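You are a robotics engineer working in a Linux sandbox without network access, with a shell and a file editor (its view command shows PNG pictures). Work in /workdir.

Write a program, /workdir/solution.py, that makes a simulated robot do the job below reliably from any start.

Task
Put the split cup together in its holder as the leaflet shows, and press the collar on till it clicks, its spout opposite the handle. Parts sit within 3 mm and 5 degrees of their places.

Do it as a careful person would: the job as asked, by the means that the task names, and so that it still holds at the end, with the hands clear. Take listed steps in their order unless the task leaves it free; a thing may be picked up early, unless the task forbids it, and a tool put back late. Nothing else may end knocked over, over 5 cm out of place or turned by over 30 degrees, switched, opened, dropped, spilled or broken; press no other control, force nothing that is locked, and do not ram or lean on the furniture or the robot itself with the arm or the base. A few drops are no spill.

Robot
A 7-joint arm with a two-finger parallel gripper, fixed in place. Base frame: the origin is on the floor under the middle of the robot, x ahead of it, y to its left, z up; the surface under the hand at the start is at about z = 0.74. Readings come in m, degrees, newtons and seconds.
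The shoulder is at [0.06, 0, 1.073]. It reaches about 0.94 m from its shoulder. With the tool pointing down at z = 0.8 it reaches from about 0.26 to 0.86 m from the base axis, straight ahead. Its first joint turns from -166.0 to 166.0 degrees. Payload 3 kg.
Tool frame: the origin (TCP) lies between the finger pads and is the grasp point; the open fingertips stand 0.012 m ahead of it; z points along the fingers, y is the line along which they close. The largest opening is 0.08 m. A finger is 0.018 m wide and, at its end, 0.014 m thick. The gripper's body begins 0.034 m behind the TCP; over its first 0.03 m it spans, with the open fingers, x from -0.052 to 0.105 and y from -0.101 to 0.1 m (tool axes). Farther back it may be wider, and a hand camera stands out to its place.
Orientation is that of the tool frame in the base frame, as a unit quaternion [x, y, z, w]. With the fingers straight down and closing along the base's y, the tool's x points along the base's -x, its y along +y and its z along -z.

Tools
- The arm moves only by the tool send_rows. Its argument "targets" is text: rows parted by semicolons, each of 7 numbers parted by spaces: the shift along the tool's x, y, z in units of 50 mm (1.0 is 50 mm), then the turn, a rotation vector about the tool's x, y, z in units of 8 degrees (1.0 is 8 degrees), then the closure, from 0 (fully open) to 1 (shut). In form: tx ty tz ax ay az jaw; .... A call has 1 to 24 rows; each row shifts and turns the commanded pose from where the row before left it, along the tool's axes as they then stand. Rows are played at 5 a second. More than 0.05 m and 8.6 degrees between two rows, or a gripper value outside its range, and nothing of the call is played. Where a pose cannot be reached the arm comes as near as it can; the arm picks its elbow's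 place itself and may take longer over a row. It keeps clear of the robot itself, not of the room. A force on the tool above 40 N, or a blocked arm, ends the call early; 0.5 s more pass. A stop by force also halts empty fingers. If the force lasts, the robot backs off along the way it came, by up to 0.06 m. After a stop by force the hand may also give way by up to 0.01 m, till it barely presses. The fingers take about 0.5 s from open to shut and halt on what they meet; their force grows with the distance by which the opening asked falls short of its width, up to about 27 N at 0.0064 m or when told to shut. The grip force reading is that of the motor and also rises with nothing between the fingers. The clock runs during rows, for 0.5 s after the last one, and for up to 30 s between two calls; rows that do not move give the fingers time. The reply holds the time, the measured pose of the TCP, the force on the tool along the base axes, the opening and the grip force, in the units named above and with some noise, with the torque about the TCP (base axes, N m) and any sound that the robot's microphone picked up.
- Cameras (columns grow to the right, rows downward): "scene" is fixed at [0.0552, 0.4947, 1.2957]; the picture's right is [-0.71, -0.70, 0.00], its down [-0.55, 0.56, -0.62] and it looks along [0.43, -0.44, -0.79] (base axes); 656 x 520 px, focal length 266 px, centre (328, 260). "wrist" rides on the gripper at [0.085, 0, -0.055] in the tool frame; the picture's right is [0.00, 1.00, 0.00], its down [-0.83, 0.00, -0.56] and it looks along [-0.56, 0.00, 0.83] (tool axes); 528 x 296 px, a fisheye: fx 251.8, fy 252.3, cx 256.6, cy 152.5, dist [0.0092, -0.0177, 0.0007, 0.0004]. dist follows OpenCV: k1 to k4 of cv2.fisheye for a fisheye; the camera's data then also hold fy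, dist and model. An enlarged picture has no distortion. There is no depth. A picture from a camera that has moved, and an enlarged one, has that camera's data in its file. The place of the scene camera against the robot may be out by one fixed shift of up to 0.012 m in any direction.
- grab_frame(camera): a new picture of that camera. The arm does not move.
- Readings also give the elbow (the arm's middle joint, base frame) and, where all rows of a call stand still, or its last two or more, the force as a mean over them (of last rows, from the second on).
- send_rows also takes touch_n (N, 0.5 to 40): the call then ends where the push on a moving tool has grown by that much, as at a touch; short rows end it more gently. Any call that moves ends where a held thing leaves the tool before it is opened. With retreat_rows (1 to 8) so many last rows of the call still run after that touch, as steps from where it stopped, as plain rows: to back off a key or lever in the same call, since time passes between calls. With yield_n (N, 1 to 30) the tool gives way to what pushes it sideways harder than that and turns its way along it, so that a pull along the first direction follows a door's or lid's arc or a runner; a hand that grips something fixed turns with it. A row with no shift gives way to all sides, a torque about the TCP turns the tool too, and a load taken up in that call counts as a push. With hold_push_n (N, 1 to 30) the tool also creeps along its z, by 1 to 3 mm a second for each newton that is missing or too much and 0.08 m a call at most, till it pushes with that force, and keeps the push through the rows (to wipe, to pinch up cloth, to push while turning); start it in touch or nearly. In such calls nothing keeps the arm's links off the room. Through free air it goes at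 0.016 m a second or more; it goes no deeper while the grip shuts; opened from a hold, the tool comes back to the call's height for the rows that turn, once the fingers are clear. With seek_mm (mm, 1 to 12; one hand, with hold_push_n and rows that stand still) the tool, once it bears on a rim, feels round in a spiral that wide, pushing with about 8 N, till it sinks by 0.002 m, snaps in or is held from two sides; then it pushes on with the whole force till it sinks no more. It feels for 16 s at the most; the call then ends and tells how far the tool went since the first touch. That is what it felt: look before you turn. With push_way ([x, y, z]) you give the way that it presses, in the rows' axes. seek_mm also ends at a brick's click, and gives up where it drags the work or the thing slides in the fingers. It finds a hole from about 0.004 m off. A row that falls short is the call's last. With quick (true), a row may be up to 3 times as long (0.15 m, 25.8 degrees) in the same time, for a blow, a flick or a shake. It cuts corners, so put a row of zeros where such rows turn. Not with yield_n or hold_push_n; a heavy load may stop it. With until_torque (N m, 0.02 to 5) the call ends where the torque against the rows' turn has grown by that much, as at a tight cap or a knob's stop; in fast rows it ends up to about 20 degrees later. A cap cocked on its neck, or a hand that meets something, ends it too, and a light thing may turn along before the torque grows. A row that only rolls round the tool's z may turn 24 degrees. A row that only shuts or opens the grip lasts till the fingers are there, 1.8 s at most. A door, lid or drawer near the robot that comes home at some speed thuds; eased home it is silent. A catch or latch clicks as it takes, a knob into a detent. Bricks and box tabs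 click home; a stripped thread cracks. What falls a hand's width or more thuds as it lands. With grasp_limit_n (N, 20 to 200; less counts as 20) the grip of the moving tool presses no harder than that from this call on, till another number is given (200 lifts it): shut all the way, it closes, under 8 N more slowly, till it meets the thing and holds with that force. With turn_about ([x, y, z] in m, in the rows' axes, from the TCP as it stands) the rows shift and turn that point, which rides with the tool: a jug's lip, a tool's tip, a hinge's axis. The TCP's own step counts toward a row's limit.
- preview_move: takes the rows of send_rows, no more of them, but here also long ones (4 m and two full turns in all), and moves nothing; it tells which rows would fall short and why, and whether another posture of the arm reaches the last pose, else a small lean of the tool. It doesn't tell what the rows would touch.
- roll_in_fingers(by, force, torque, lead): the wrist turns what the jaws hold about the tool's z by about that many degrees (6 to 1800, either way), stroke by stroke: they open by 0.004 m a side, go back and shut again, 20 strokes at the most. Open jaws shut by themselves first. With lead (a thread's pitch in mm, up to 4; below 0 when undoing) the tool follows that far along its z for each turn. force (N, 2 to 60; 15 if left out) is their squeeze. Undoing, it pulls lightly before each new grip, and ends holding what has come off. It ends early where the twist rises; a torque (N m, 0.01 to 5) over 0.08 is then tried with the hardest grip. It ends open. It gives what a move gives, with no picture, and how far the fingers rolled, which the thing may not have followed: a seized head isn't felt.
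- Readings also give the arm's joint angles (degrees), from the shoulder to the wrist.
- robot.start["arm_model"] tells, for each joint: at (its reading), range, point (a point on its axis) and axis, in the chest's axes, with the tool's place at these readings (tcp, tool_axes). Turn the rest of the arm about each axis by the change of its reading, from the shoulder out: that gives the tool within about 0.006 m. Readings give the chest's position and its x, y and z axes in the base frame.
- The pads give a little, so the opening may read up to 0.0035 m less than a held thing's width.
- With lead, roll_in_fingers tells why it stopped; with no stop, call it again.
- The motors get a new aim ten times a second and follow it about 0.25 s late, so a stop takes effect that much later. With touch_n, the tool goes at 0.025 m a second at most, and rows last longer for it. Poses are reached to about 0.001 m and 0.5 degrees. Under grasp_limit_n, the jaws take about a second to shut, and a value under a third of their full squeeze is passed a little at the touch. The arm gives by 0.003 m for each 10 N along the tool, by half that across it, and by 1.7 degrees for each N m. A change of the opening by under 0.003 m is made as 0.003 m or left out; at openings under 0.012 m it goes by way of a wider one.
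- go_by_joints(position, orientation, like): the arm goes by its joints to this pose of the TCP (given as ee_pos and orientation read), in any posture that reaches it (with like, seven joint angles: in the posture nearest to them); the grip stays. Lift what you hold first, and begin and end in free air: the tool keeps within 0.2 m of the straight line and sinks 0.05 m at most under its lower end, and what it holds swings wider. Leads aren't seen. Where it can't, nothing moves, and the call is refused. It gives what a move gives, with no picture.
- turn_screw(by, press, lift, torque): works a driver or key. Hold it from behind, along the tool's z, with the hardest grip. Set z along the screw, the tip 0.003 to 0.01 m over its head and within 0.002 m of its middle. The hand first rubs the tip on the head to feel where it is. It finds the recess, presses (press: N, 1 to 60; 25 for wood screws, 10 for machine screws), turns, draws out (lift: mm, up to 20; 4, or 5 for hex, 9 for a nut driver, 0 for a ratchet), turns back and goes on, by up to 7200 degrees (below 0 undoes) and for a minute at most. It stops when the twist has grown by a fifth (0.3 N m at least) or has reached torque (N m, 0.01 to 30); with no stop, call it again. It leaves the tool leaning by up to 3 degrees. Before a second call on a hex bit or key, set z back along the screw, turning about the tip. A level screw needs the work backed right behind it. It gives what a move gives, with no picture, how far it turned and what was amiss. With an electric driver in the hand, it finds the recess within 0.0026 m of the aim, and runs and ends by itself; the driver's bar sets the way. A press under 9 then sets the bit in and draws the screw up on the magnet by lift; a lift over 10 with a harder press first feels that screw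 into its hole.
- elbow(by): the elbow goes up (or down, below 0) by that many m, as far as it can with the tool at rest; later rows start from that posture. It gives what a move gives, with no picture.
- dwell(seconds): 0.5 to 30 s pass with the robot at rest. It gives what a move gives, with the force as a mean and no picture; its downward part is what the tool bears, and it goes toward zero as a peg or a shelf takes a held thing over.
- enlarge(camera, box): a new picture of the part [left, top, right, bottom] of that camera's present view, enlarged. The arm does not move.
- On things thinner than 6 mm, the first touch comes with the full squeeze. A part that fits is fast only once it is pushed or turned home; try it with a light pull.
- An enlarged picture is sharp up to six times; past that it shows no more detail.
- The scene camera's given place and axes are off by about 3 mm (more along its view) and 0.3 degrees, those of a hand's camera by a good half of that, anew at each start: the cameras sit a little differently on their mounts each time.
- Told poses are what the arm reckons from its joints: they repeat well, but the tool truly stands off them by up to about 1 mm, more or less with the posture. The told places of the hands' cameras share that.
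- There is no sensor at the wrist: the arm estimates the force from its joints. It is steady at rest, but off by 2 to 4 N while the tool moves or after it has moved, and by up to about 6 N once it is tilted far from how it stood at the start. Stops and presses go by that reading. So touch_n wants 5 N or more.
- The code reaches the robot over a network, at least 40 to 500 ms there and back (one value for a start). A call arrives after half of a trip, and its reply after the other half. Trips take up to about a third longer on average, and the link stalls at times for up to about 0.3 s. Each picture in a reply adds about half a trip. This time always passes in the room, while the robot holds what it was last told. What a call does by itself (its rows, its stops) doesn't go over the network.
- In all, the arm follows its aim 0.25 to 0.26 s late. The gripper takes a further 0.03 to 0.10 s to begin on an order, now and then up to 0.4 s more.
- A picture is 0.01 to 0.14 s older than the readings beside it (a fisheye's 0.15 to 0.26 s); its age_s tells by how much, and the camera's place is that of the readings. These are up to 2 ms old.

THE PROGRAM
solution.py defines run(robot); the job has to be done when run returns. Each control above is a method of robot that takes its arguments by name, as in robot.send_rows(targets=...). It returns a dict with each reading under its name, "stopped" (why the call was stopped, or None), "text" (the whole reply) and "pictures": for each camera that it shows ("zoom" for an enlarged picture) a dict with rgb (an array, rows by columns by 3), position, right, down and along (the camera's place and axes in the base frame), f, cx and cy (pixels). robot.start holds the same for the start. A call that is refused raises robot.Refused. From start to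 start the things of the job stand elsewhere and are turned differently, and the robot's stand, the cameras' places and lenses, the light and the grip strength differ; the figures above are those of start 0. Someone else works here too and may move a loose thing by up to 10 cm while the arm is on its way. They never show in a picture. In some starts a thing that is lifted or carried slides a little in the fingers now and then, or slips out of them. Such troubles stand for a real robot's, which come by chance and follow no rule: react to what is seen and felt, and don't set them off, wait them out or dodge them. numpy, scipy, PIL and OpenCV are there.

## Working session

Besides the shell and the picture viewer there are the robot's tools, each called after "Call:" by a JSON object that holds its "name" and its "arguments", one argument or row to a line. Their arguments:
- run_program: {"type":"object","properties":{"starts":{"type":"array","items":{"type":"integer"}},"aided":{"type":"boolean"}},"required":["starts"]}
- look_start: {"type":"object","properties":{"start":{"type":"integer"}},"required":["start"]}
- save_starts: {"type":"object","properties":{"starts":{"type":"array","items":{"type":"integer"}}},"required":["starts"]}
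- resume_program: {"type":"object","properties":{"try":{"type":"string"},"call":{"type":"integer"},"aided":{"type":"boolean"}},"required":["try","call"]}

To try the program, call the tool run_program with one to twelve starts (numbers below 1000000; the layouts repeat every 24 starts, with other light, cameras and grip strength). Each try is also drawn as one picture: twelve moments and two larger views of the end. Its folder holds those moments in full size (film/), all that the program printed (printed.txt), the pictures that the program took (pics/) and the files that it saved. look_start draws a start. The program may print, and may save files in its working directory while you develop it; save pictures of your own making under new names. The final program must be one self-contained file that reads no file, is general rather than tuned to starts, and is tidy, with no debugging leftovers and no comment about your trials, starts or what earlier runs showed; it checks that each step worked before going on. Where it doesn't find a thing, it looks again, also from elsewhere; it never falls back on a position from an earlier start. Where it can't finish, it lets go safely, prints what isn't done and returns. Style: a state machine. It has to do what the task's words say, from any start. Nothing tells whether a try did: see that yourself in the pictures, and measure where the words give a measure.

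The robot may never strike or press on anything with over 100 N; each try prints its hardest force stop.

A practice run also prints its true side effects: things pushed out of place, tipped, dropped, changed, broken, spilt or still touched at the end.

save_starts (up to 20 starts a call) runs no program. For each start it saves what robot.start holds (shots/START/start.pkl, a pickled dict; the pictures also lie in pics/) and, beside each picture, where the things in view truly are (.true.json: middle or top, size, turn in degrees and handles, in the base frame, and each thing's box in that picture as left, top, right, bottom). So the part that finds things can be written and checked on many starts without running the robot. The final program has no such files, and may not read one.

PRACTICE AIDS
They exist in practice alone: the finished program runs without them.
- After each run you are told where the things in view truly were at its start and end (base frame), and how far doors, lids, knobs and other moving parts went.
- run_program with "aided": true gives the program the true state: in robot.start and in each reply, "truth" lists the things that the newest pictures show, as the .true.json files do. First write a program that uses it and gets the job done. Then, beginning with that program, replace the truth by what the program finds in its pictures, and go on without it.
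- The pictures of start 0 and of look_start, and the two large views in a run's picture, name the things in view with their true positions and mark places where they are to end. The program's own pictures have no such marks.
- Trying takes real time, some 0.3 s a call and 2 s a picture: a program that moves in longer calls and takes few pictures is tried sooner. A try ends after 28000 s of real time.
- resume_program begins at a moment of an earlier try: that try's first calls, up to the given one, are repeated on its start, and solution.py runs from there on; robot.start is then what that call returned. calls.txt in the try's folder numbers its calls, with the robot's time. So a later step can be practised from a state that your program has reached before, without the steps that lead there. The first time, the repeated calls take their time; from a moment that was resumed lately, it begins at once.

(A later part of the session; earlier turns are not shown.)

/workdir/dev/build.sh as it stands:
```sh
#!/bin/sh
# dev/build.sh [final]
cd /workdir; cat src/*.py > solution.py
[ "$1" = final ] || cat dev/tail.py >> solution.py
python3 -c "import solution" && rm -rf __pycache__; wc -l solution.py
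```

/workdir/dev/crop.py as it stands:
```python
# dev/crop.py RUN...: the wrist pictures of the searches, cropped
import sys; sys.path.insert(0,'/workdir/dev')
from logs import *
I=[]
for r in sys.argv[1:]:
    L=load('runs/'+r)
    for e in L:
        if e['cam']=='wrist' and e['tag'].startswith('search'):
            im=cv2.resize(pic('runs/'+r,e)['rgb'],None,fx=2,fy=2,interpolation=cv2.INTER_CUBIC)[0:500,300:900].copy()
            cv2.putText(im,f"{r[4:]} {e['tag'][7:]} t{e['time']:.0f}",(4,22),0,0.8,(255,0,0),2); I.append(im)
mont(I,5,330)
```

Call:
{"name": "resume_program", "arguments": {
  "try": "121_start68",
  "call": 35
}}

```text
start 68: the program ran to its end; ended at 738 s after 312 calls; force stops 0; side effects: none; picture: runs/127_start68/film.png
truly, at the start (base frame, m): short divider middle [-0.006, 0.709, 0.775], turned 6.0 degrees; medium divider middle [0.005, 0.613, 0.775], turned 6.0 degrees; long divider middle [-0.01, 0.741, 0.775], turned 6.0 degrees; medium divider middle [-0.003, 0.677, 0.775], turned 6.0 degrees; short divider middle [0.001, 0.645, 0.775], turned 6.0 degrees; slide-in handle middle [0.183, 0.516, 0.756], turned 23.0 degrees; spout collar middle [0.323, 0.69, 0.752], turned 166.0 degrees; pouring strainer middle [-0.245, 0.527, 0.757], turned 0.0 degrees; slotted block middle [-0.003, 0.677, 0.751], turned 6.0 degrees
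truly, at the end (base frame, m): short divider middle [0.156, 0.721, 0.779], turned 180.0 degrees; medium divider middle [0.156, 0.704, 0.779], turned 180.0 degrees; long divider middle [0.155, 0.688, 0.779], turned 180.0 degrees; medium divider middle [0.155, 0.67, 0.779], turned 180.0 degrees; short divider middle [0.155, 0.653, 0.779], turned 180.0 degrees; slide-in handle middle [0.232, 0.687, 0.782], turned 0.0 degrees; spout collar middle [0.151, 0.687, 0.812], turned 0.0 degrees; split cup body middle [0.159, 0.687, 0.777], turned 0.0 degrees; slotted block middle [-0.005, 0.678, 0.751], turned 6.0 degrees; split cup leaflet middle [0.172, 0.963, 0.873], turned 14.0 degrees
Done: the dividers and the handle are in their seats, and the collar has clicked. END t738 calls 312
```

```bash
cd /workdir && cut -c1-130 runs/127_start68/out.txt | sed 's/ Q .*//' | grep -v '^   hold\|^   mouth\|^pinch\|^lift\|^align\|^grasp\|^   grip\|^find' | head -90; python3 dev/crop.py 127_start68
```

```text
inspect long divider #0 t0
   cup [155.1, 687.0] -0.13 mount [-2.9, 0.1, 2.5]
search long divider #2 t54
   sight t67 n157 [65.0, 726.0, 752.0] -90.0 0.81
size_up long divider #10 t69
   plan [20.0, 10.0, 29.0] w 0.058 tilt 23.0 goal [167.0, 675.0, 810.0]
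drag long divider #11 t69
   sight t1 n91 [5.0, 614.0, 783.0] 7.0 0.91
approach medium divider #13 t95
   sight t1 n89 [4.0, 614.0, 776.0] 6.0 0.87
insert medium divider #26 t116
inspect medium divider #32 t126
   cup [154.5, 686.8] -0.02 mount [-2.9, 0.1, 2.5]
search long divider #35 t128
   sight t67 n23 [65.0, 726.0, 752.0] 90.0 0.78
size_up long divider #43 t143
   plan [20.0, 10.0, 29.0] w 0.058 tilt 23.0 goal [167.0, 675.0, 810.0]
drag long divider #44 t143
   touch [-0.7, -0.5, -20.0] [1.0, 0.0, 1.8]
   OFF [1.9, 2.4, 4.5, -0.3, 0.0, 0.2] [47.7, 56.1, 53.1, 90.6, -50.2, 59.8, -64.5]
inspect long divider #49 t180
   cup [154.7, 687.2] -0.01 mount [-2.9, 0.1, 2.5]
search long divider #52 t183
   sight t67 n157 [63.0, 720.0, 752.0] -89.0 0.83
size_up long divider #60 t198
   plan [20.0, 10.0, 29.0] w 0.058 tilt 23.0 goal [167.0, 675.0, 810.0]
drag long divider #61 t198
   sight t0 n90 [-4.0, 679.0, 783.0] 6.0 0.86
approach medium divider #63 t224
   sight t0 n90 [-4.0, 678.0, 775.0] 6.0 0.86
insert medium divider #76 t244
inspect medium divider #82 t253
   cup [155.2, 687.1] -0.04 mount [-2.9, 0.1, 2.5]
search long divider #85 t255
   sight t67 n157 [63.0, 720.0, 751.0] -89.0 0.86
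size_up long divider #94 t273
   plan [20.0, 10.0, 29.0] w 0.058 tilt 23.0 goal [167.0, 675.0, 810.0]
drag long divider #95 t273
   touch [-0.7, -0.1, -16.8] [0.5, -0.3, 1.4]
   OFF [1.9, 2.7, 3.8, -0.5, 0.1, 0.1] [69.2, 42.8, 24.1, 92.6, -21.5, 49.2, -78.1]
inspect long divider #100 t310
   cup [155.2, 686.9] -0.06 mount [-2.9, 0.1, 2.5]
search long divider #103 t313
   sight t67 n23 [63.0, 720.0, 751.0] 91.0 0.84
size_up long divider #111 t328
   plan [20.0, 10.0, 29.0] w 0.058 tilt 23.0 goal [167.0, 675.0, 810.0]
drag long divider #112 t328
   sight t0 n90 [-7.0, 710.0, 783.0] 6.0 0.85
approach short divider #114 t353
   sight t0 n90 [-8.0, 710.0, 776.0] -174.0 0.87
insert short divider #127 t373
inspect short divider #135 t384
   cup [154.7, 687.1] -0.05 mount [-2.9, 0.1, 2.5]
search long divider #138 t387
   sight t67 n157 [63.0, 720.0, 751.0] -89.0 0.83
size_up long divider #146 t402
   plan [20.0, 10.0, 29.0] w 0.058 tilt 23.0 goal [167.0, 675.0, 810.0]
drag long divider #147 t402
   touch [2.5, -1.0, -15.4] [1.5, 0.1, 4.4]
   OFF [0.5, -1.1, 4.0, -0.2, 0.1, -0.1] [72.9, 64.7, 35.9, 55.1, -38.0, 80.5, -15.1]
inspect long divider #152 t441
   cup [155.2, 687.3] -0.19 mount [-2.9, 0.1, 2.5]
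search long divider #155 t445
   sight t67 n157 [65.0, 750.0, 753.0] -90.0 0.85
size_up long divider #163 t461
   plan [20.0, 10.0, 29.0] w 0.058 tilt 23.0 goal [167.0, 675.0, 810.0]
drag long divider #164 t461
   touch [-0.5, 0.9, -14.1] [0.9, -1.3, 3.0]
inspect long divider #169 t500
   cup [154.9, 687.3] -0.15 mount [-2.9, 0.1, 2.5]
search long divider #172 t504
   sight t90 n2 [59.0, 768.0, 743.0] 92.0 0.75
size_up long divider #180 t519
   plan [20.0, 10.0, 29.0] w 0.058 tilt 0.0 goal [167.0, 675.0, 810.0]
salvage long divider #181 t519
set_down long divider #187 t541
scoop long divider #195 t554
stand_up long divider #202 t566
insert long divider #215 t584
inspect long divider #221 t594
   cup [154.6, 687.3] -0.52 mount [-2.9, 0.1, 2.5]
   sight t0 n90 [-1.0, 646.0, 783.0] 6.0 0.84
approach short divider #226 t601
   sight t0 n90 [-1.0, 646.0, 776.0] -173.0 0.84
insert short divider #239 t620
inspect short divider #245 t630
   cup [155.3, 687.4] -0.43 mount [-2.9, 0.1, 2.5]
   sight t0 n90 [184.0, 517.0, 756.0] 23.0 0.91
approach handle #250 t637
   sight t0 n90 [183.0, 517.0, 756.0] 23.0 0.98
```

View /workdir/tmp/a.png

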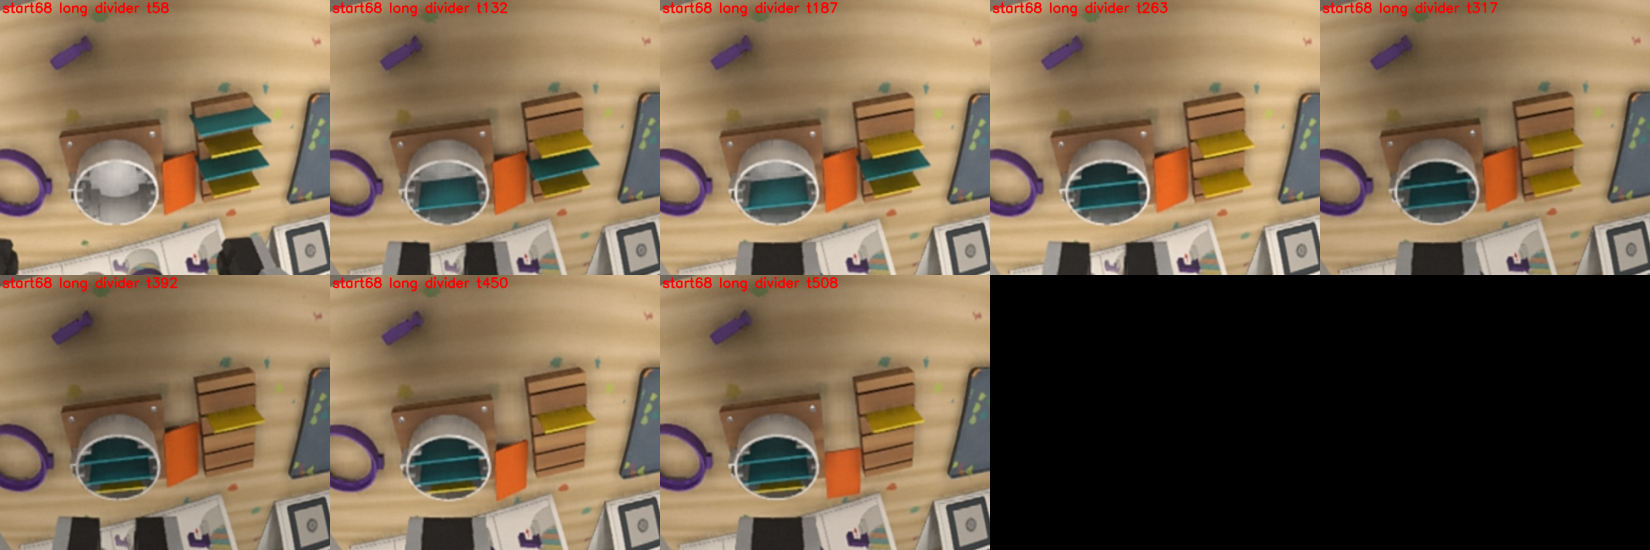

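```bash
cd /workdir && cp -r src src_v13 && cat dev/drop.py | cut -c1-220; dev/build.sh; echo 'DROP=([0,1,2,3,4],False,(0.08,0.6))' >> solution.py; cat dev/drop.py >> solution.py
```

```text
# practice harness: lets one part go in mid-carry. DROP=(names, stop afterwards)
_rows=Arm.rows; _D={}
def _rows2(self,poses):
    t=_rows(self,poses); j=_ST['job']
    if 'rng' not in _D:
        _D['rng']=g=np.random.default_rng(int(abs(self.first_tool[:3,3]).sum()*1e4)); _D['k']=DROP[0][g.integers(len(DROP[0]))]; _D['f']=g.uniform(*DROP[2])
    if _ST['state'].startswith('align') and len(j.done)==_D['k'] and 'done' not in _D and len(poses)>3:
        R=[r.split() for r in t.split('; ')]; k=int(_D['f']*len(R)); _D['done']=1
        for r in R[k:]: r[6]='%.3f'%(1-(j.plan.grip.width+.004)/.08)
        t='; '.join(' '.join(r) for r in R); print('   OFF DROP',j.part.name,k,len(R))
    return t
Arm.rows=_rows2
if DROP[1]:
    _find=Job.find
    def _find2(self):
        if 'done' not in _D: return _find(self)
        _ST['state']='dropped'
        for b,l in [(0,.17),(0,-.17),(0,0)]: self.overlook(self.cup[:3,3],b,l); self.arm.look()
        self.arm.look([box((-220,220),(-170,170),(-68,))],pose(self.cup[:3,3],turn(z=azimuth(self.cup[:3,3])+90)))
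    Job.find=_find2
1953 solution.py
```

Call:
{"name": "run_program", "arguments": {
  "starts": [100,101,102,103,104,105,106,107,108,109,110,111]
}}

```text
start 100: the program ran to its end; ended at 643 s after 314 calls; force stops 0; side effects: none; picture: runs/128_start100/film.png
truly, at the start (base frame, m): short divider middle [0.025, 0.758, 0.775], turned 1.0 degrees; medium divider middle [0.026, 0.662, 0.775], turned 1.0 degrees; long divider middle [0.024, 0.79, 0.775], turned 1.0 degrees; medium divider middle [0.025, 0.726, 0.775], turned 1.0 degrees; short divider middle [0.025, 0.694, 0.775], turned 1.0 degrees; slide-in handle middle [0.106, 0.517, 0.756], turned -70.0 degrees; spout collar middle [0.227, 0.536, 0.752], turned -2.0 degrees; pouring strainer middle [-0.195, 0.527, 0.757], turned 0.0 degrees; slotted block middle [0.025, 0.726, 0.751], turned 1.0 degrees; split cup body middle [0.209, 0.687, 0.777], turned 0.0 degrees
truly, at the end (base frame, m): short divider middle [0.205, 0.721, 0.779], turned -179.0 degrees; medium divider middle [0.206, 0.705, 0.779], turned -179.0 degrees; long divider middle [0.206, 0.687, 0.779], turned 1.0 degrees; medium divider middle [0.206, 0.67, 0.779], turned -179.0 degrees; short divider middle [0.205, 0.653, 0.779], turned -179.0 degrees; slide-in handle middle [0.282, 0.689, 0.782], turned 1.0 degrees; spout collar middle [0.201, 0.687, 0.812], turned 1.0 degrees; split cup body middle [0.21, 0.687, 0.777], turned 1.0 degrees; slotted block middle [0.025, 0.727, 0.751], turned 1.0 degrees; split cup leaflet middle [0.19, 0.959, 0.873], turned 8.0 degrees
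Done: the dividers and the handle are in their seats, and the collar has clicked. END t642 calls 314

start 101: the program ran to its end; ended at 489 s after 270 calls; force stops 0; side effects: none; picture: runs/128_start101/film.png
truly, at the start (base frame, m): short divider middle [0.003, 0.524, 0.775], turned 0.0 degrees; medium divider middle [0.003, 0.428, 0.775], turned 0.0 degrees; long divider middle [0.004, 0.556, 0.775], turned 0.0 degrees; medium divider middle [0.003, 0.492, 0.775], turned 0.0 degrees; short divider middle [0.003, 0.46, 0.775], turned 0.0 degrees; slide-in handle middle [0.198, 0.479, 0.756], turned 177.0 degrees; spout collar middle [0.36, 0.595, 0.752], turned 44.0 degrees; split cup body middle [0.159, 0.587, 0.777], turned 0.0 degrees
truly, at the end (base frame, m): short divider middle [0.155, 0.553, 0.779], turned -180.0 degrees; medium divider middle [0.156, 0.604, 0.779], turned 1.0 degrees; long divider middle [0.155, 0.587, 0.779], turned 0.0 degrees; medium divider middle [0.155, 0.57, 0.779], turned -180.0 degrees; short divider middle [0.154, 0.621, 0.779], turned -180.0 degrees; slide-in handle middle [0.232, 0.588, 0.782], turned 0.0 degrees; spout collar middle [0.151, 0.587, 0.812], turned 0.0 degrees; split cup body middle [0.159, 0.588, 0.777], turned 0.0 degrees; slotted block middle [0.004, 0.499, 0.751], turned 0.0 degrees; split cup leaflet middle [0.158, 0.872, 0.873], turned -9.0 degrees
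Done: the dividers and the handle are in their seats, and the collar has clicked. END t489 calls 270

start 102: the program ran to its end; ended at 481 s after 256 calls; force stops 0; side effects: none; picture: runs/128_start102/film.png
truly, at the start (base frame, m): short divider middle [0.499, 0.544, 0.775], turned -38.0 degrees; medium divider middle [0.439, 0.469, 0.775], turned -38.0 degrees; long divider middle [0.519, 0.569, 0.775], turned -38.0 degrees; medium divider middle [0.479, 0.519, 0.775], turned -38.0 degrees; short divider middle [0.459, 0.494, 0.775], turned -38.0 degrees; slide-in handle middle [0.738, 0.199, 0.756], turned -117.0 degrees; spout collar middle [0.801, 0.319, 0.752], turned -158.0 degrees; slotted block middle [0.479, 0.519, 0.751], turned -38.0 degrees; pouring strainer middle [0.27, 0.617, 0.757], turned -45.0 degrees; split cup body middle [0.669, 0.444, 0.777], turned -45.0 degrees
truly, at the end (base frame, m): short divider middle [0.643, 0.422, 0.779], turned -43.0 degrees; medium divider middle [0.678, 0.46, 0.779], turned 137.0 degrees; long divider middle [0.667, 0.447, 0.779], turned 137.0 degrees; medium divider middle [0.655, 0.434, 0.779], turned 137.0 degrees; short divider middle [0.69, 0.472, 0.779], turned 137.0 degrees; slide-in handle middle [0.722, 0.395, 0.782], turned -43.0 degrees; spout collar middle [0.663, 0.45, 0.812], turned -43.0 degrees; split cup body middle [0.669, 0.444, 0.777], turned -43.0 degrees; slotted block middle [0.48, 0.519, 0.751], turned -38.0 degrees; split cup leaflet middle [0.867, 0.635, 0.873], turned -45.0 degrees
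Done: the dividers and the handle are in their seats, and the collar has clicked. END t480 calls 256

start 103: the program ran to its end; ended at 390 s after 240 calls; force stops 0; side effects: none; picture: runs/128_start103/film.png
truly, at the start (base frame, m): short divider middle [0.466, 0.462, 0.775], turned -80.0 degrees; medium divider middle [0.372, 0.445, 0.775], turned -80.0 degrees; long divider middle [0.498, 0.468, 0.775], turned -80.0 degrees; medium divider middle [0.435, 0.457, 0.775], turned -80.0 degrees; short divider middle [0.403, 0.451, 0.775], turned -80.0 degrees; slide-in handle middle [0.42, 0.151, 0.756], turned -106.0 degrees; spout collar middle [0.587, 0.122, 0.752], turned 61.0 degrees; drip tray middle [0.253, 0.599, 0.747], turned -45.0 degrees; slotted block middle [0.435, 0.457, 0.751], turned -80.0 degrees; pouring strainer middle [0.129, 0.475, 0.757], turned -45.0 degrees; split cup body middle [0.528, 0.302, 0.777], turned -45.0 degrees; canvas leaflet middle [0.372, 0.852, 0.873], turned -45.0 degrees; small white canvas middle [0.023, 0.68, 0.748], turned -45.0 degrees
truly, at the end (base frame, m): short divider middle [0.502, 0.281, 0.779], turned -44.0 degrees; medium divider middle [0.537, 0.318, 0.779], turned -44.0 degrees; long divider middle [0.525, 0.306, 0.779], turned -44.0 degrees; medium divider middle [0.514, 0.293, 0.779], turned 136.0 degrees; short divider middle [0.549, 0.33, 0.779], turned -44.0 degrees; slide-in handle middle [0.58, 0.253, 0.782], turned -44.0 degrees; spout collar middle [0.522, 0.309, 0.812], turned -45.0 degrees; split cup body middle [0.528, 0.303, 0.777], turned -44.0 degrees; slotted block middle [0.435, 0.457, 0.751], turned -79.0 degrees; split cup leaflet middle [0.713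, 0.511, 0.873], turned -54.0 degrees
Done: the dividers and the handle are in their seats, and the collar has clicked. END t390 calls 240

start 104: the program ran to its end; ended at 861 s after 447 calls; force stops 0; side effects: none; picture: runs/128_start104/film.png
truly, at the start (base frame, m): short divider middle [-0.009, 0.803, 0.775], turned -4.0 degrees; medium divider middle [-0.017, 0.707, 0.775], turned -4.0 degrees; long divider middle [-0.007, 0.835, 0.775], turned -4.0 degrees; medium divider middle [-0.012, 0.771, 0.775], turned -4.0 degrees; short divider middle [-0.014, 0.739, 0.775], turned -4.0 degrees; slide-in handle middle [0.35, 0.597, 0.756], turned -129.0 degrees; spout collar middle [0.34, 0.723, 0.752], turned -3.0 degrees; split cup body middle [0.159, 0.737, 0.777], turned 0.0 degrees
truly, at the end (base frame, m): short divider middle [0.157, 0.704, 0.779], turned 2.0 degrees; medium divider middle [0.154, 0.755, 0.779], turned 1.0 degrees; long divider middle [0.155, 0.738, 0.779], turned 1.0 degrees; medium divider middle [0.156, 0.721, 0.779], turned 1.0 degrees; short divider middle [0.154, 0.771, 0.779], turned 1.0 degrees; slide-in handle middle [0.232, 0.74, 0.782], turned 1.0 degrees; spout collar middle [0.151, 0.737, 0.812], turned 0.0 degrees; split cup body middle [0.159, 0.738, 0.777], turned 1.0 degrees; slotted block middle [-0.015, 0.773, 0.751], turned -9.0 degrees; split cup leaflet middle [0.13, 1.007, 0.873], turned 1.0 degrees
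Done: the dividers and the handle are in their seats, and the collar has clicked. END t861 calls 447

start 105: the program ran to its end; ended at 450 s after 262 calls; force stops 0; side effects: none; picture: runs/128_start105/film.png
truly, at the start (base frame, m): short divider middle [0.549, 0.559, 0.775], turned -80.0 degrees; medium divider middle [0.454, 0.542, 0.775], turned -80.0 degrees; long divider middle [0.58, 0.564, 0.775], turned -80.0 degrees; medium divider middle [0.517, 0.553, 0.775], turned -80.0 degrees; short divider middle [0.486, 0.548, 0.775], turned -80.0 degrees; slide-in handle middle [0.495, 0.366, 0.756], turned 91.0 degrees; spout collar middle [0.663, 0.202, 0.752], turned -26.0 degrees; pouring strainer middle [0.235, 0.581, 0.757], turned -45.0 degrees; slotted block middle [0.517, 0.553, 0.751], turned -80.0 degrees; drip tray middle [0.359, 0.705, 0.747], turned -45.0 degrees
truly, at the end (base frame, m): short divider middle [0.608, 0.388, 0.779], turned -46.0 degrees; medium divider middle [0.644, 0.423, 0.779], turned -46.0 degrees; long divider middle [0.631, 0.411, 0.779], turned -46.0 degrees; medium divider middle [0.619, 0.4, 0.779], turned -46.0 degrees; short divider middle [0.656, 0.435, 0.779], turned -46.0 degrees; slide-in handle middle [0.685, 0.357, 0.782], turned -46.0 degrees; spout collar middle [0.628, 0.415, 0.812], turned -47.0 degrees; split cup body middle [0.634, 0.409, 0.777], turned -46.0 degrees; slotted block middle [0.519, 0.554, 0.751], turned -80.0 degrees; split cup leaflet middle [0.83, 0.575, 0.873], turned -35.0 degrees
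Done: the dividers and the handle are in their seats, and the collar has clicked. END t450 calls 262

start 106: the program ran to its end; ended at 457 s after 256 calls; force stops 0; side effects: none; picture: runs/128_start106/film.png
truly, at the start (base frame, m): short divider middle [0.092, 0.677, 0.775], turned 3.0 degrees; medium divider middle [0.096, 0.581, 0.775], turned 3.0 degrees; long divider middle [0.09, 0.708, 0.775], turned 3.0 degrees; medium divider middle [0.093, 0.645, 0.775], turned 3.0 degrees; short divider middle [0.095, 0.613, 0.775], turned 3.0 degrees; slide-in handle middle [0.405, 0.606, 0.756], turned -99.0 degrees; spout collar middle [0.437, 0.707, 0.752], turned 180.0 degrees; pouring strainer middle [-0.145, 0.577, 0.757], turned 0.0 degrees; slotted block middle [0.093, 0.645, 0.751], turned 3.0 degrees
truly, at the end (base frame, m): short divider middle [0.256, 0.703, 0.779], turned -179.0 degrees; medium divider middle [0.255, 0.755, 0.779], turned -179.0 degrees; long divider middle [0.256, 0.738, 0.779], turned -179.0 degrees; medium divider middle [0.256, 0.72, 0.779], turned -179.0 degrees; short divider middle [0.255, 0.771, 0.779], turned -179.0 degrees; slide-in handle middle [0.332, 0.739, 0.782], turned 1.0 degrees; spout collar middle [0.251, 0.737, 0.812], turned 1.0 degrees; split cup body middle [0.259, 0.737, 0.777], turned 1.0 degrees; split cup leaflet middle [0.226, 0.955, 0.873], turned 12.0 degrees; slotted block middle [0.089, 0.645, 0.751], turned 3.0 degrees
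Done: the dividers and the handle are in their seats, and the collar has clicked. END t457 calls 256

start 107: the program ran to its end; ended at 413 s after 239 calls; force stops 0; side effects: none; picture: runs/128_start107/film.png
truly, at the start (base frame, m): short divider middle [0.345, 0.526, 0.775], turned -10.0 degrees; medium divider middle [0.329, 0.431, 0.775], turned -10.0 degrees; long divider middle [0.351, 0.557, 0.775], turned -10.0 degrees; medium divider middle [0.34, 0.494, 0.775], turned -10.0 degrees; short divider middle [0.335, 0.463, 0.775], turned -10.0 degrees; slide-in handle middle [0.571, 0.271, 0.756], turned -83.0 degrees; spout collar middle [0.688, 0.353, 0.752], turned 135.0 degrees; split cup body middle [0.528, 0.444, 0.777], turned -45.0 degrees; slotted block middle [0.34, 0.494, 0.751], turned -10.0 degrees
truly, at the end (base frame, m): short divider middle [0.501, 0.422, 0.779], turned 136.0 degrees; medium divider middle [0.538, 0.458, 0.779], turned 136.0 degrees; long divider middle [0.525, 0.446, 0.779], turned 136.0 degrees; medium divider middle [0.514, 0.435, 0.779], turned 136.0 degrees; short divider middle [0.55, 0.471, 0.779], turned 136.0 degrees; slide-in handle middle [0.58, 0.394, 0.782], turned -44.0 degrees; spout collar middle [0.522, 0.45, 0.812], turned -44.0 degrees; split cup body middle [0.528, 0.444, 0.777], turned -44.0 degrees; slotted block middle [0.34, 0.496, 0.751], turned -9.0 degrees; split cup leaflet middle [0.75, 0.63, 0.873], turned -55.0 degrees
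Done: the dividers and the handle are in their seats, and the collar has clicked. END t413 calls 239

start 108: the program ran to its end; ended at 484 s after 261 calls; force stops 0; side effects: none; picture: runs/128_start108/film.png
truly, at the start (base frame, m): short divider middle [0.118, 0.65, 0.775], turned 2.0 degrees; medium divider middle [0.121, 0.554, 0.775], turned 2.0 degrees; long divider middle [0.117, 0.682, 0.775], turned 2.0 degrees; medium divider middle [0.119, 0.618, 0.775], turned 2.0 degrees; short divider middle [0.12, 0.586, 0.775], turned 2.0 degrees; slide-in handle middle [0.286, 0.488, 0.756], turned 20.0 degrees; spout collar middle [0.442, 0.605, 0.752], turned -4.0 degrees; split cup body middle [0.259, 0.637, 0.777], turned 0.0 degrees
truly, at the end (base frame, m): short divider middle [0.255, 0.672, 0.779], turned 0.0 degrees; medium divider middle [0.255, 0.654, 0.779], turned -180.0 degrees; long divider middle [0.256, 0.637, 0.779], turned -180.0 degrees; medium divider middle [0.256, 0.62, 0.779], turned -179.0 degrees; short divider middle [0.256, 0.603, 0.779], turned -179.0 degrees; slide-in handle middle [0.332, 0.639, 0.782], turned 1.0 degrees; spout collar middle [0.251, 0.637, 0.812], turned 1.0 degrees; split cup body middle [0.259, 0.637, 0.777], turned 1.0 degrees; slotted block middle [0.1, 0.619, 0.751], turned 3.0 degrees; split cup leaflet middle [0.225, 0.908, 0.873], turned 13.0 degrees
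Done: the dividers and the handle are in their seats, and the collar has clicked. END t484 calls 261

start 109: the program ran to its end; ended at 571 s after 316 calls; force stops 0; side effects: none; picture: runs/128_start109/film.png
truly, at the start (base frame, m): short divider middle [0.046, 0.707, 0.775], turned -35.0 degrees; medium divider middle [-0.009, 0.629, 0.775], turned -35.0 degrees; long divider middle [0.064, 0.734, 0.775], turned -35.0 degrees; medium divider middle [0.027, 0.681, 0.775], turned -35.0 degrees; short divider middle [0.009, 0.655, 0.775], turned -35.0 degrees; slide-in handle middle [0.373, 0.599, 0.756], turned 9.0 degrees; spout collar middle [0.38, 0.712, 0.752], turned -2.0 degrees; slotted block middle [0.027, 0.681, 0.751], turned -35.0 degrees; pouring strainer middle [-0.195, 0.577, 0.757], turned 0.0 degrees
truly, at the end (base frame, m): short divider middle [0.205, 0.771, 0.779], turned -180.0 degrees; medium divider middle [0.205, 0.755, 0.779], turned 0.0 degrees; long divider middle [0.206, 0.737, 0.779], turned 0.0 degrees; medium divider middle [0.205, 0.72, 0.779], turned 0.0 degrees; short divider middle [0.206, 0.704, 0.779], turned 1.0 degrees; slide-in handle middle [0.282, 0.738, 0.782], turned 0.0 degrees; spout collar middle [0.201, 0.738, 0.812], turned 0.0 degrees; split cup body middle [0.209, 0.738, 0.777], turned 0.0 degrees; slotted block middle [0.027, 0.68, 0.751], turned -36.0 degrees; split cup leaflet middle [0.163, 0.997, 0.873], turned 4.0 degrees
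Done: the dividers and the handle are in their seats, and the collar has clicked. END t571 calls 316

start 110: the program ran to its end; ended at 505 s after 278 calls; force stops 0; side effects: none; picture: runs/128_start110/film.png
truly, at the start (base frame, m): short divider middle [0.413, 0.507, 0.775], turned -35.0 degrees; medium divider middle [0.359, 0.428, 0.775], turned -35.0 degrees; long divider middle [0.431, 0.533, 0.775], turned -35.0 degrees; medium divider middle [0.395, 0.481, 0.775], turned -35.0 degrees; short divider middle [0.377, 0.454, 0.775], turned -35.0 degrees; slide-in handle middle [0.341, 0.304, 0.756], turned -21.0 degrees; spout collar middle [0.614, 0.206, 0.752], turned 178.0 degrees; split cup body middle [0.528, 0.373, 0.777], turned -45.0 degrees
truly, at the end (base frame, m): short divider middle [0.501, 0.352, 0.779], turned 135.0 degrees; medium divider middle [0.537, 0.388, 0.779], turned 135.0 degrees; long divider middle [0.525, 0.376, 0.779], turned 135.0 degrees; medium divider middle [0.513, 0.364, 0.779], turned 135.0 degrees; short divider middle [0.549, 0.4, 0.779], turned 135.0 degrees; slide-in handle middle [0.579, 0.322, 0.782], turned -45.0 degrees; spout collar middle [0.522, 0.379, 0.812], turned -45.0 degrees; split cup body middle [0.528, 0.374, 0.777], turned -45.0 degrees; slotted block middle [0.391, 0.483, 0.751], turned -37.0 degrees; split cup leaflet middle [0.703, 0.573, 0.873], turned -50.0 degrees
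Done: the dividers and the handle are in their seats, and the collar has clicked. END t505 calls 278

start 111: the program ran to its end; ended at 811 s after 381 calls; force stops 0; side effects: none; picture: runs/128_start111/film.png
truly, at the start (base frame, m): short divider middle [0.532, 0.596, 0.775], turned -8.0 degrees; medium divider middle [0.52, 0.5, 0.775], turned -8.0 degrees; long divider middle [0.536, 0.627, 0.775], turned -8.0 degrees; medium divider middle [0.528, 0.564, 0.775], turned -8.0 degrees; short divider middle [0.524, 0.532, 0.775], turned -8.0 degrees; slide-in handle middle [0.705, 0.483, 0.756], turned 159.0 degrees; spout collar middle [0.681, 0.2, 0.752], turned -39.0 degrees
truly, at the end (base frame, m): short divider middle [0.657, 0.434, 0.779], turned 133.0 degrees; medium divider middle [0.644, 0.422, 0.779], turned -47.0 degrees; long divider middle [0.632, 0.411, 0.779], turned 133.0 degrees; medium divider middle [0.619, 0.399, 0.779], turned 133.0 degrees; short divider middle [0.606, 0.388, 0.779], turned 133.0 degrees; slide-in handle middle [0.684, 0.355, 0.782], turned -47.0 degrees; spout collar middle [0.629, 0.414, 0.812], turned -48.0 degrees; split cup body middle [0.634, 0.408, 0.777], turned -47.0 degrees; slotted block middle [0.528, 0.565, 0.751], turned -8.0 degrees; split cup leaflet middle [0.83, 0.572, 0.873], turned -43.0 degrees
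Done: the dividers and the handle are in their seats, and the collar has clicked. END t810 calls 381
```

```bash
cd /workdir; python3 dev/sum.py 128 | cut -c1-260; python3 tmp/s32.py 128 | cut -c1-200; for r in runs/128_*; do echo $r $(grep '^insert' $r/out.txt | awk '{print substr($2,1,1)}' | tr -d '\n') drags $(grep -c '^drag' $r/out.txt); done
```

```text
100 OK t642  lon:sG.faaglAI. med:faglAI.faglAR.f?ZD.f?ZD.f?ZVSCUlAI. sho:faglAI.faglBf?faglAI. | med/align#76 OFF DROP medium divider 11 24 | med/align#76 HEARD thud [-1.8, 0.5, 1.4] | med/align#76 sup 0.07 | med/salvage#131 touch [-0.2, -0.6, -4.2] [-0.9, -1.
101 OK t489  med:faglAR.f?ZVS?ZVSCUlAI.faglAI. | lon/lift#23 slid -14.4 | med/align#50 OFF DROP medium divider 2 9 | med/align#50 sup 0.00 | med/salvage#87 touch [0.0, -0.0, -4.4] [-1.4, -0.3, 0.8] | han/align#213 slid -2.8
102 OK t480  sho:faglAI.faglAR.f?ZVSCUlAI. | sho/align#132 OFF DROP short divider 8 24 | sho/align#132 HEARD thud [-0.7, -0.3, 0.4] | sho/align#132 sup 0.04 | sho/salvage#146 touch [0.4, -0.4, -4.1] [-0.2, -0.8, 1.5]
103 OK t390  med:faglAI.faglAR.f?ZVSCUlAI. | med/align#72 OFF DROP medium divider 2 8 | med/align#72 sup 0.06
104 OK t861  lon:sG.fagbfaglAI. sho:faglAR.f?ZVbf?ZDfagbfafafaglAI.H.H.?ZVS?ZVbf?ZD.f?ZVSR.f?ZVSCUlAI.f?ZVSCUlAI. | lon/grasp#19 touch [-0.4, -0.7, -2.9] [0.2, 1.1, 1.1] | lon/lift#33 slid -12.1 | lon/align#36 slid -13.9 | sho/align#108 OFF DROP short divider 
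105 OK t450  med:faglAI.faglAR.f?ZD.f?ZVSCUlAI. | med/align#72 OFF DROP medium divider 3 8 | med/align#72 sup 0.07 | med/salvage#103 touch [-0.4, -0.1, -3.9] [-2.4, 0.1, 2.8]
106 OK t457  sho:faglAR.f?ZDfaglAI.H.f?ZVSCUlAI. | sho/align#99 OFF DROP short divider 10 24 | sho/align#99 HEARD thud [-0.5, -0.1, 0.5] | sho/align#99 sup 0.00 | han/lift#203 sup 0.41
107 OK t413  sho:faglAI.faglAR.f?ZVSCUlAI. | sho/align#121 OFF DROP short divider 5 22 | sho/align#121 sup 0.01
108 OK t484  sho:faglAR.f?ZDfaglAI.f?ZVSCUlAI. | sho/align#103 OFF DROP short divider 10 24 | sho/align#103 HEARD thud [-1.9, -1.0, -1.9] | sho/align#103 sup 0.03 | sho/salvage#151 touch [0.3, 0.2, -0.7] [-0.6, -2.7, 0.1]
109 OK t571  med:faaglAI.faglAI. sho:faglAR.f?ZVbf?ZDfaglAI.f?ZVbf?ZD.f?ZVSCUlAI. han:faaglAI. | sho/align#99 OFF DROP short divider 2 7 | sho/align#99 sup 0.01 | sho/salvage#113 touch [1.6, -0.1, -19.1] [-1.2, -0.6, 1.1] | sho/salvage#166 touch [-0.7, -0.5, -
110 OK t505  sho:faglAR.f?ZDfaglAI.f?ZD.f?ZVSCUlAI. | lon/pinch#21 sup 0.54 | sho/align#103 OFF DROP short divider 10 24 | sho/align#103 HEARD thud [0.7, -0.6, 0.4] | sho/align#103 sup 0.00
111 OK t810  med:faglAR.f?ZVbf?ZDfaglAI.f?ZVbf?ZD.f?ZVbf?ZD.f?ZD.f?ZVSCUlAI. han:faglBf?aglAI. | med/align#49 OFF DROP medium divider 12 22 | med/align#49 sup 0.08 | med/salvage#63 touch [-0.1, -0.7, -20.2] [0.3, 1.8, 1.8] | med/salvage#113 touch [-1.3, 0.8, -
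12 12
runs/128_start100 lmmsshc drags 2
runs/128_start101 lmmsshc drags 0
runs/128_start102 lmmsshc drags 0
runs/128_start103 lmmsshc drags 0
runs/128_start104 lmmssshc drags 2
runs/128_start105 lmmsshc drags 1
runs/128_start106 lmmsshc drags 1
runs/128_start107 lmmsshc drags 0
runs/128_start108 lmmsshc drags 1
runs/128_start109 lmmsshc drags 2
runs/128_start110 lmmsshc drags 2
runs/128_start111 lmmsshc drags 4
```

```bash
cd /workdir && cut -c1-130 runs/128_start104/out.txt | sed 's/ Q .*//' | awk '/DROP/{p=1} p' | head -110; python3 dev/crop.py 128_start104
```

```text
   OFF DROP short divider 2 7
   hold [-0.0, 0.0, -0.2, 0.0, -0.6, -0.0] w 0.007 sup 0.01 ov 29.8
recover short divider #110 t166
inspect short divider #110 t166
   cup [154.4, 736.4] 0.51 mount [-1.9, 1.9, 2.3]
find short divider #112 t168
search short divider #112 t168
   sight t82 n20 [49.0, 728.0, 755.0] -29.0 0.88
size_up short divider #120 t183
   plan [-20.0, 10.0, 29.0] w 0.058 tilt 20.0 goal [167.0, 725.0, 810.0]
salvage short divider #121 t183
   touch [0.9, 0.4, -17.5] [-1.2, -1.1, 1.6]
back_off short divider #126 t206
find short divider #129 t209
search short divider #129 t209
   sight t82 n20 [48.0, 727.0, 755.0] -29.0 0.86
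size_up short divider #138 t226
   plan [-20.0, 10.0, 29.0] w 0.058 tilt 20.0 goal [167.0, 725.0, 810.0]
drag short divider #139 t226
find short divider #139 t226
   sight t0 n90 [-16.0, 746.0, 783.0] -4.0 0.76
approach short divider #141 t260
   sight t2 n88 [-17.0, 748.0, 775.0] 175.0 0.77
   grip [0.0, 0.0, 40.0] 180.0 lean 0.0
grasp short divider #143 t264
pinch short divider #145 t271
   hold [0.1, -0.0, 0.1, -0.0, 0.1, 0.0] w 0.0025 sup 0.38 ov 30.1
back_off short divider #147 t272
find short divider #150 t276
   sight t0 n90 [65.0, 718.0, 783.0] 142.0 0.42
approach short divider #153 t280
   sight t0 n90 [79.0, 717.0, 775.0] 60.0 0.31
   grip [0.0, 0.0, 40.0] 180.0 lean 0.0
find short divider #155 t283
   sight t0 n90 [64.0, 717.0, 783.0] 143.0 0.44
approach short divider #158 t289
   sight t0 n90 [80.0, 718.0, 775.0] -120.0 0.32
   grip [0.0, 0.0, 48.0] 180.0 lean 0.0
find short divider #160 t292
   sight t0 n90 [-16.0, 748.0, 783.0] 174.0 0.7
approach short divider #163 t297
   sight t2 n92 [-17.0, 750.0, 775.0] -5.0 0.8
   grip [0.0, 0.0, 48.0] 180.0 lean 0.0
grasp short divider #165 t301
pinch short divider #167 t307
   hold [-7.3, 0.0, -0.5, 0.0, -0.1, 0.0] w 0.0025 sup 0.54 ov 21.5
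lift short divider #169 t308
   hold [-7.3, 0.0, -13.8, 0.0, -0.1, -0.0] w 0.0025 sup 0.59 ov 8.2
align short divider #172 t312
   hold [-7.3, -0.0, -13.7, -0.0, -0.1, -0.0] w 0.0025 sup 0.55 ov 8.4
insert short divider #176 t315
   mouth [0.1, -0.3, 2.8]  [-0.1, -0.1, 0.1]
   mouth [0.1, 0.5, -13.5] touch [0.1, -0.1, -0.1]
inspect short divider #181 t324
   cup [154.7, 736.7] 0.59 mount [-1.9, 1.9, 2.3]
push_home short divider #183 t324
   touch [0.3, -1.3, -57.7] [0.1, 1.5, 2.6]
inspect short divider #186 t330
   cup [154.8, 737.3] 1.04 mount [-1.9, 1.9, 2.3]
push_home short divider #188 t331
   touch [1.1, -1.7, -58.0] [0.2, 0.7, 3.2]
inspect short divider #191 t336
   cup [155.5, 736.9] 1.64 mount [-1.9, 1.9, 2.3]
search short divider #193 t337
   sight t35 n84 [156.0, 705.0, 817.0] -174.0 0.73
size_up short divider #201 t353
   plan [-28.0, 0.0, 55.0] w 0.003 tilt 7.0 goal [231.0, 570.0, 755.0]
salvage short divider #202 t353
set_down short divider #208 t386
search short divider #216 t404
   sight t82 n160 [49.0, 728.0, 755.0] 151.0 0.9
size_up short divider #225 t419
   plan [-20.0, 10.0, 29.0] w 0.058 tilt 20.0 goal [168.0, 725.0, 810.0]
salvage short divider #226 t419
   touch [0.7, 0.7, -17.2] [0.2, -0.5, 0.4]
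back_off short divider #231 t441
find short divider #234 t444
search short divider #234 t444
   sight t82 n160 [49.0, 728.0, 755.0] 151.0 0.88
size_up short divider #243 t461
   plan [-20.0, 10.0, 29.0] w 0.058 tilt 20.0 goal [168.0, 725.0, 810.0]
drag short divider #244 t461
   touch [3.8, -0.7, -16.9] [-0.3, -1.3, 0.4]
   OFF [-2.1, 2.3, 4.4, -0.7, 0.0, -0.2] [63.2, 52.9, 41.3, 83.0, -47.4, 67.2, -42.7]
inspect short divider #249 t505
   cup [154.7, 736.9] 1.15 mount [-1.9, 1.9, 2.3]
find short divider #252 t508
search short divider #252 t508
   sight t84 n159 [40.0, 714.0, 755.0] 154.0 0.91
size_up short divider #260 t524
   plan [-20.0, 10.0, 29.0] w 0.058 tilt 21.0 goal [167.0, 725.0, 810.0]
salvage short divider #261 t524
set_down short divider #268 t551
   STOP stopped in row 4: the held thing left the tool; the commanded pose is now the measured one [0.0381, 0.7213, 0.8765] [-0.4,
recover short divider #269 t552
inspect short divider #270 t553
   cup [154.8, 737.3] 1.19 mount [-1.9, 1.9, 2.3]
find short divider #273 t561
search short divider #273 t561
   sight t90 n1 [56.0, 759.0, 741.0] 89.0 0.81
size_up short divider #281 t577
   plan [0.0, 11.0, 15.0] w 0.069 tilt 0.0 goal [167.0, 726.0, 810.0]
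salvage short divider #282 t577
set_down short divider #289 t602
scoop short divider #297 t615
stand_up short divider #305 t636
pinch short divider #310 t645
   hold [0.3, -0.0, 0.1, 0.0, 0.3, -0.0] w 0.0025 sup 0.82 ov 30.1
lift short divider #312 t646
   hold [0.3, 0.0, 0.1, 0.0, 0.3, -0.0] w 0.0025 sup 0.88 ov 30.1
```

View /workdir/tmp/a.png

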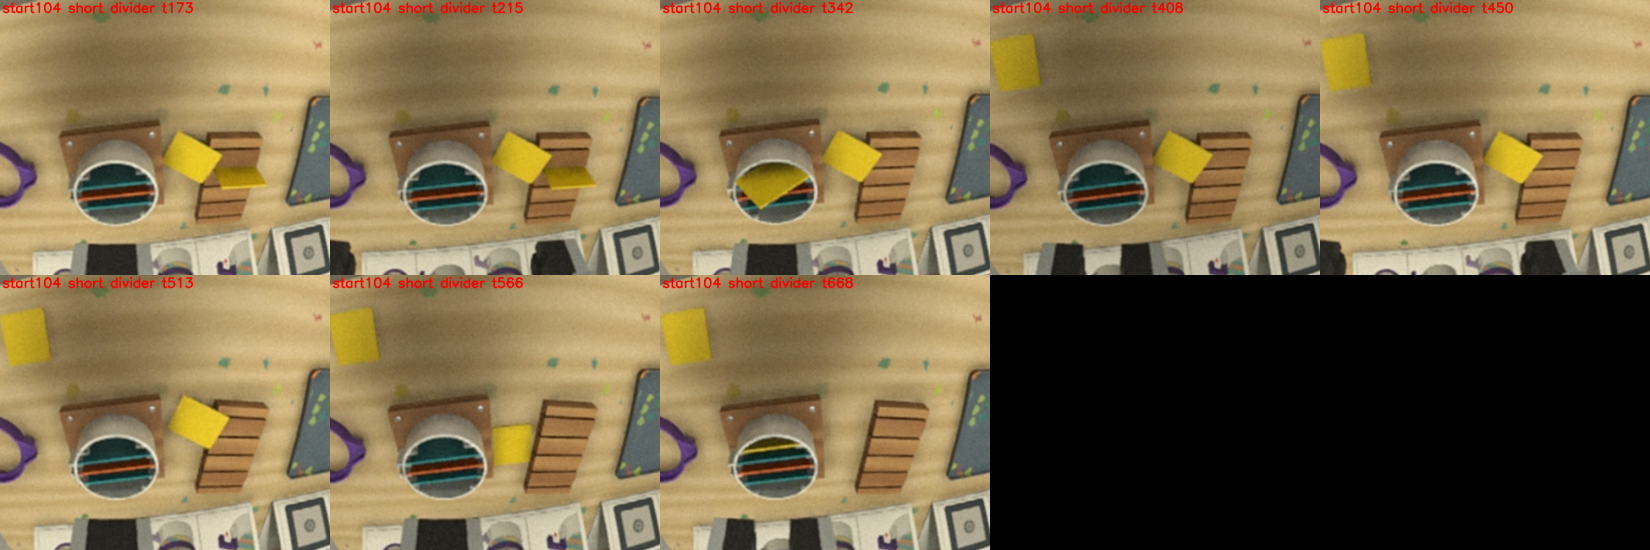

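```bash
cd /workdir && dev/build.sh; awk 'length>120' src/*.py
```

```text
1953 solution.py
```

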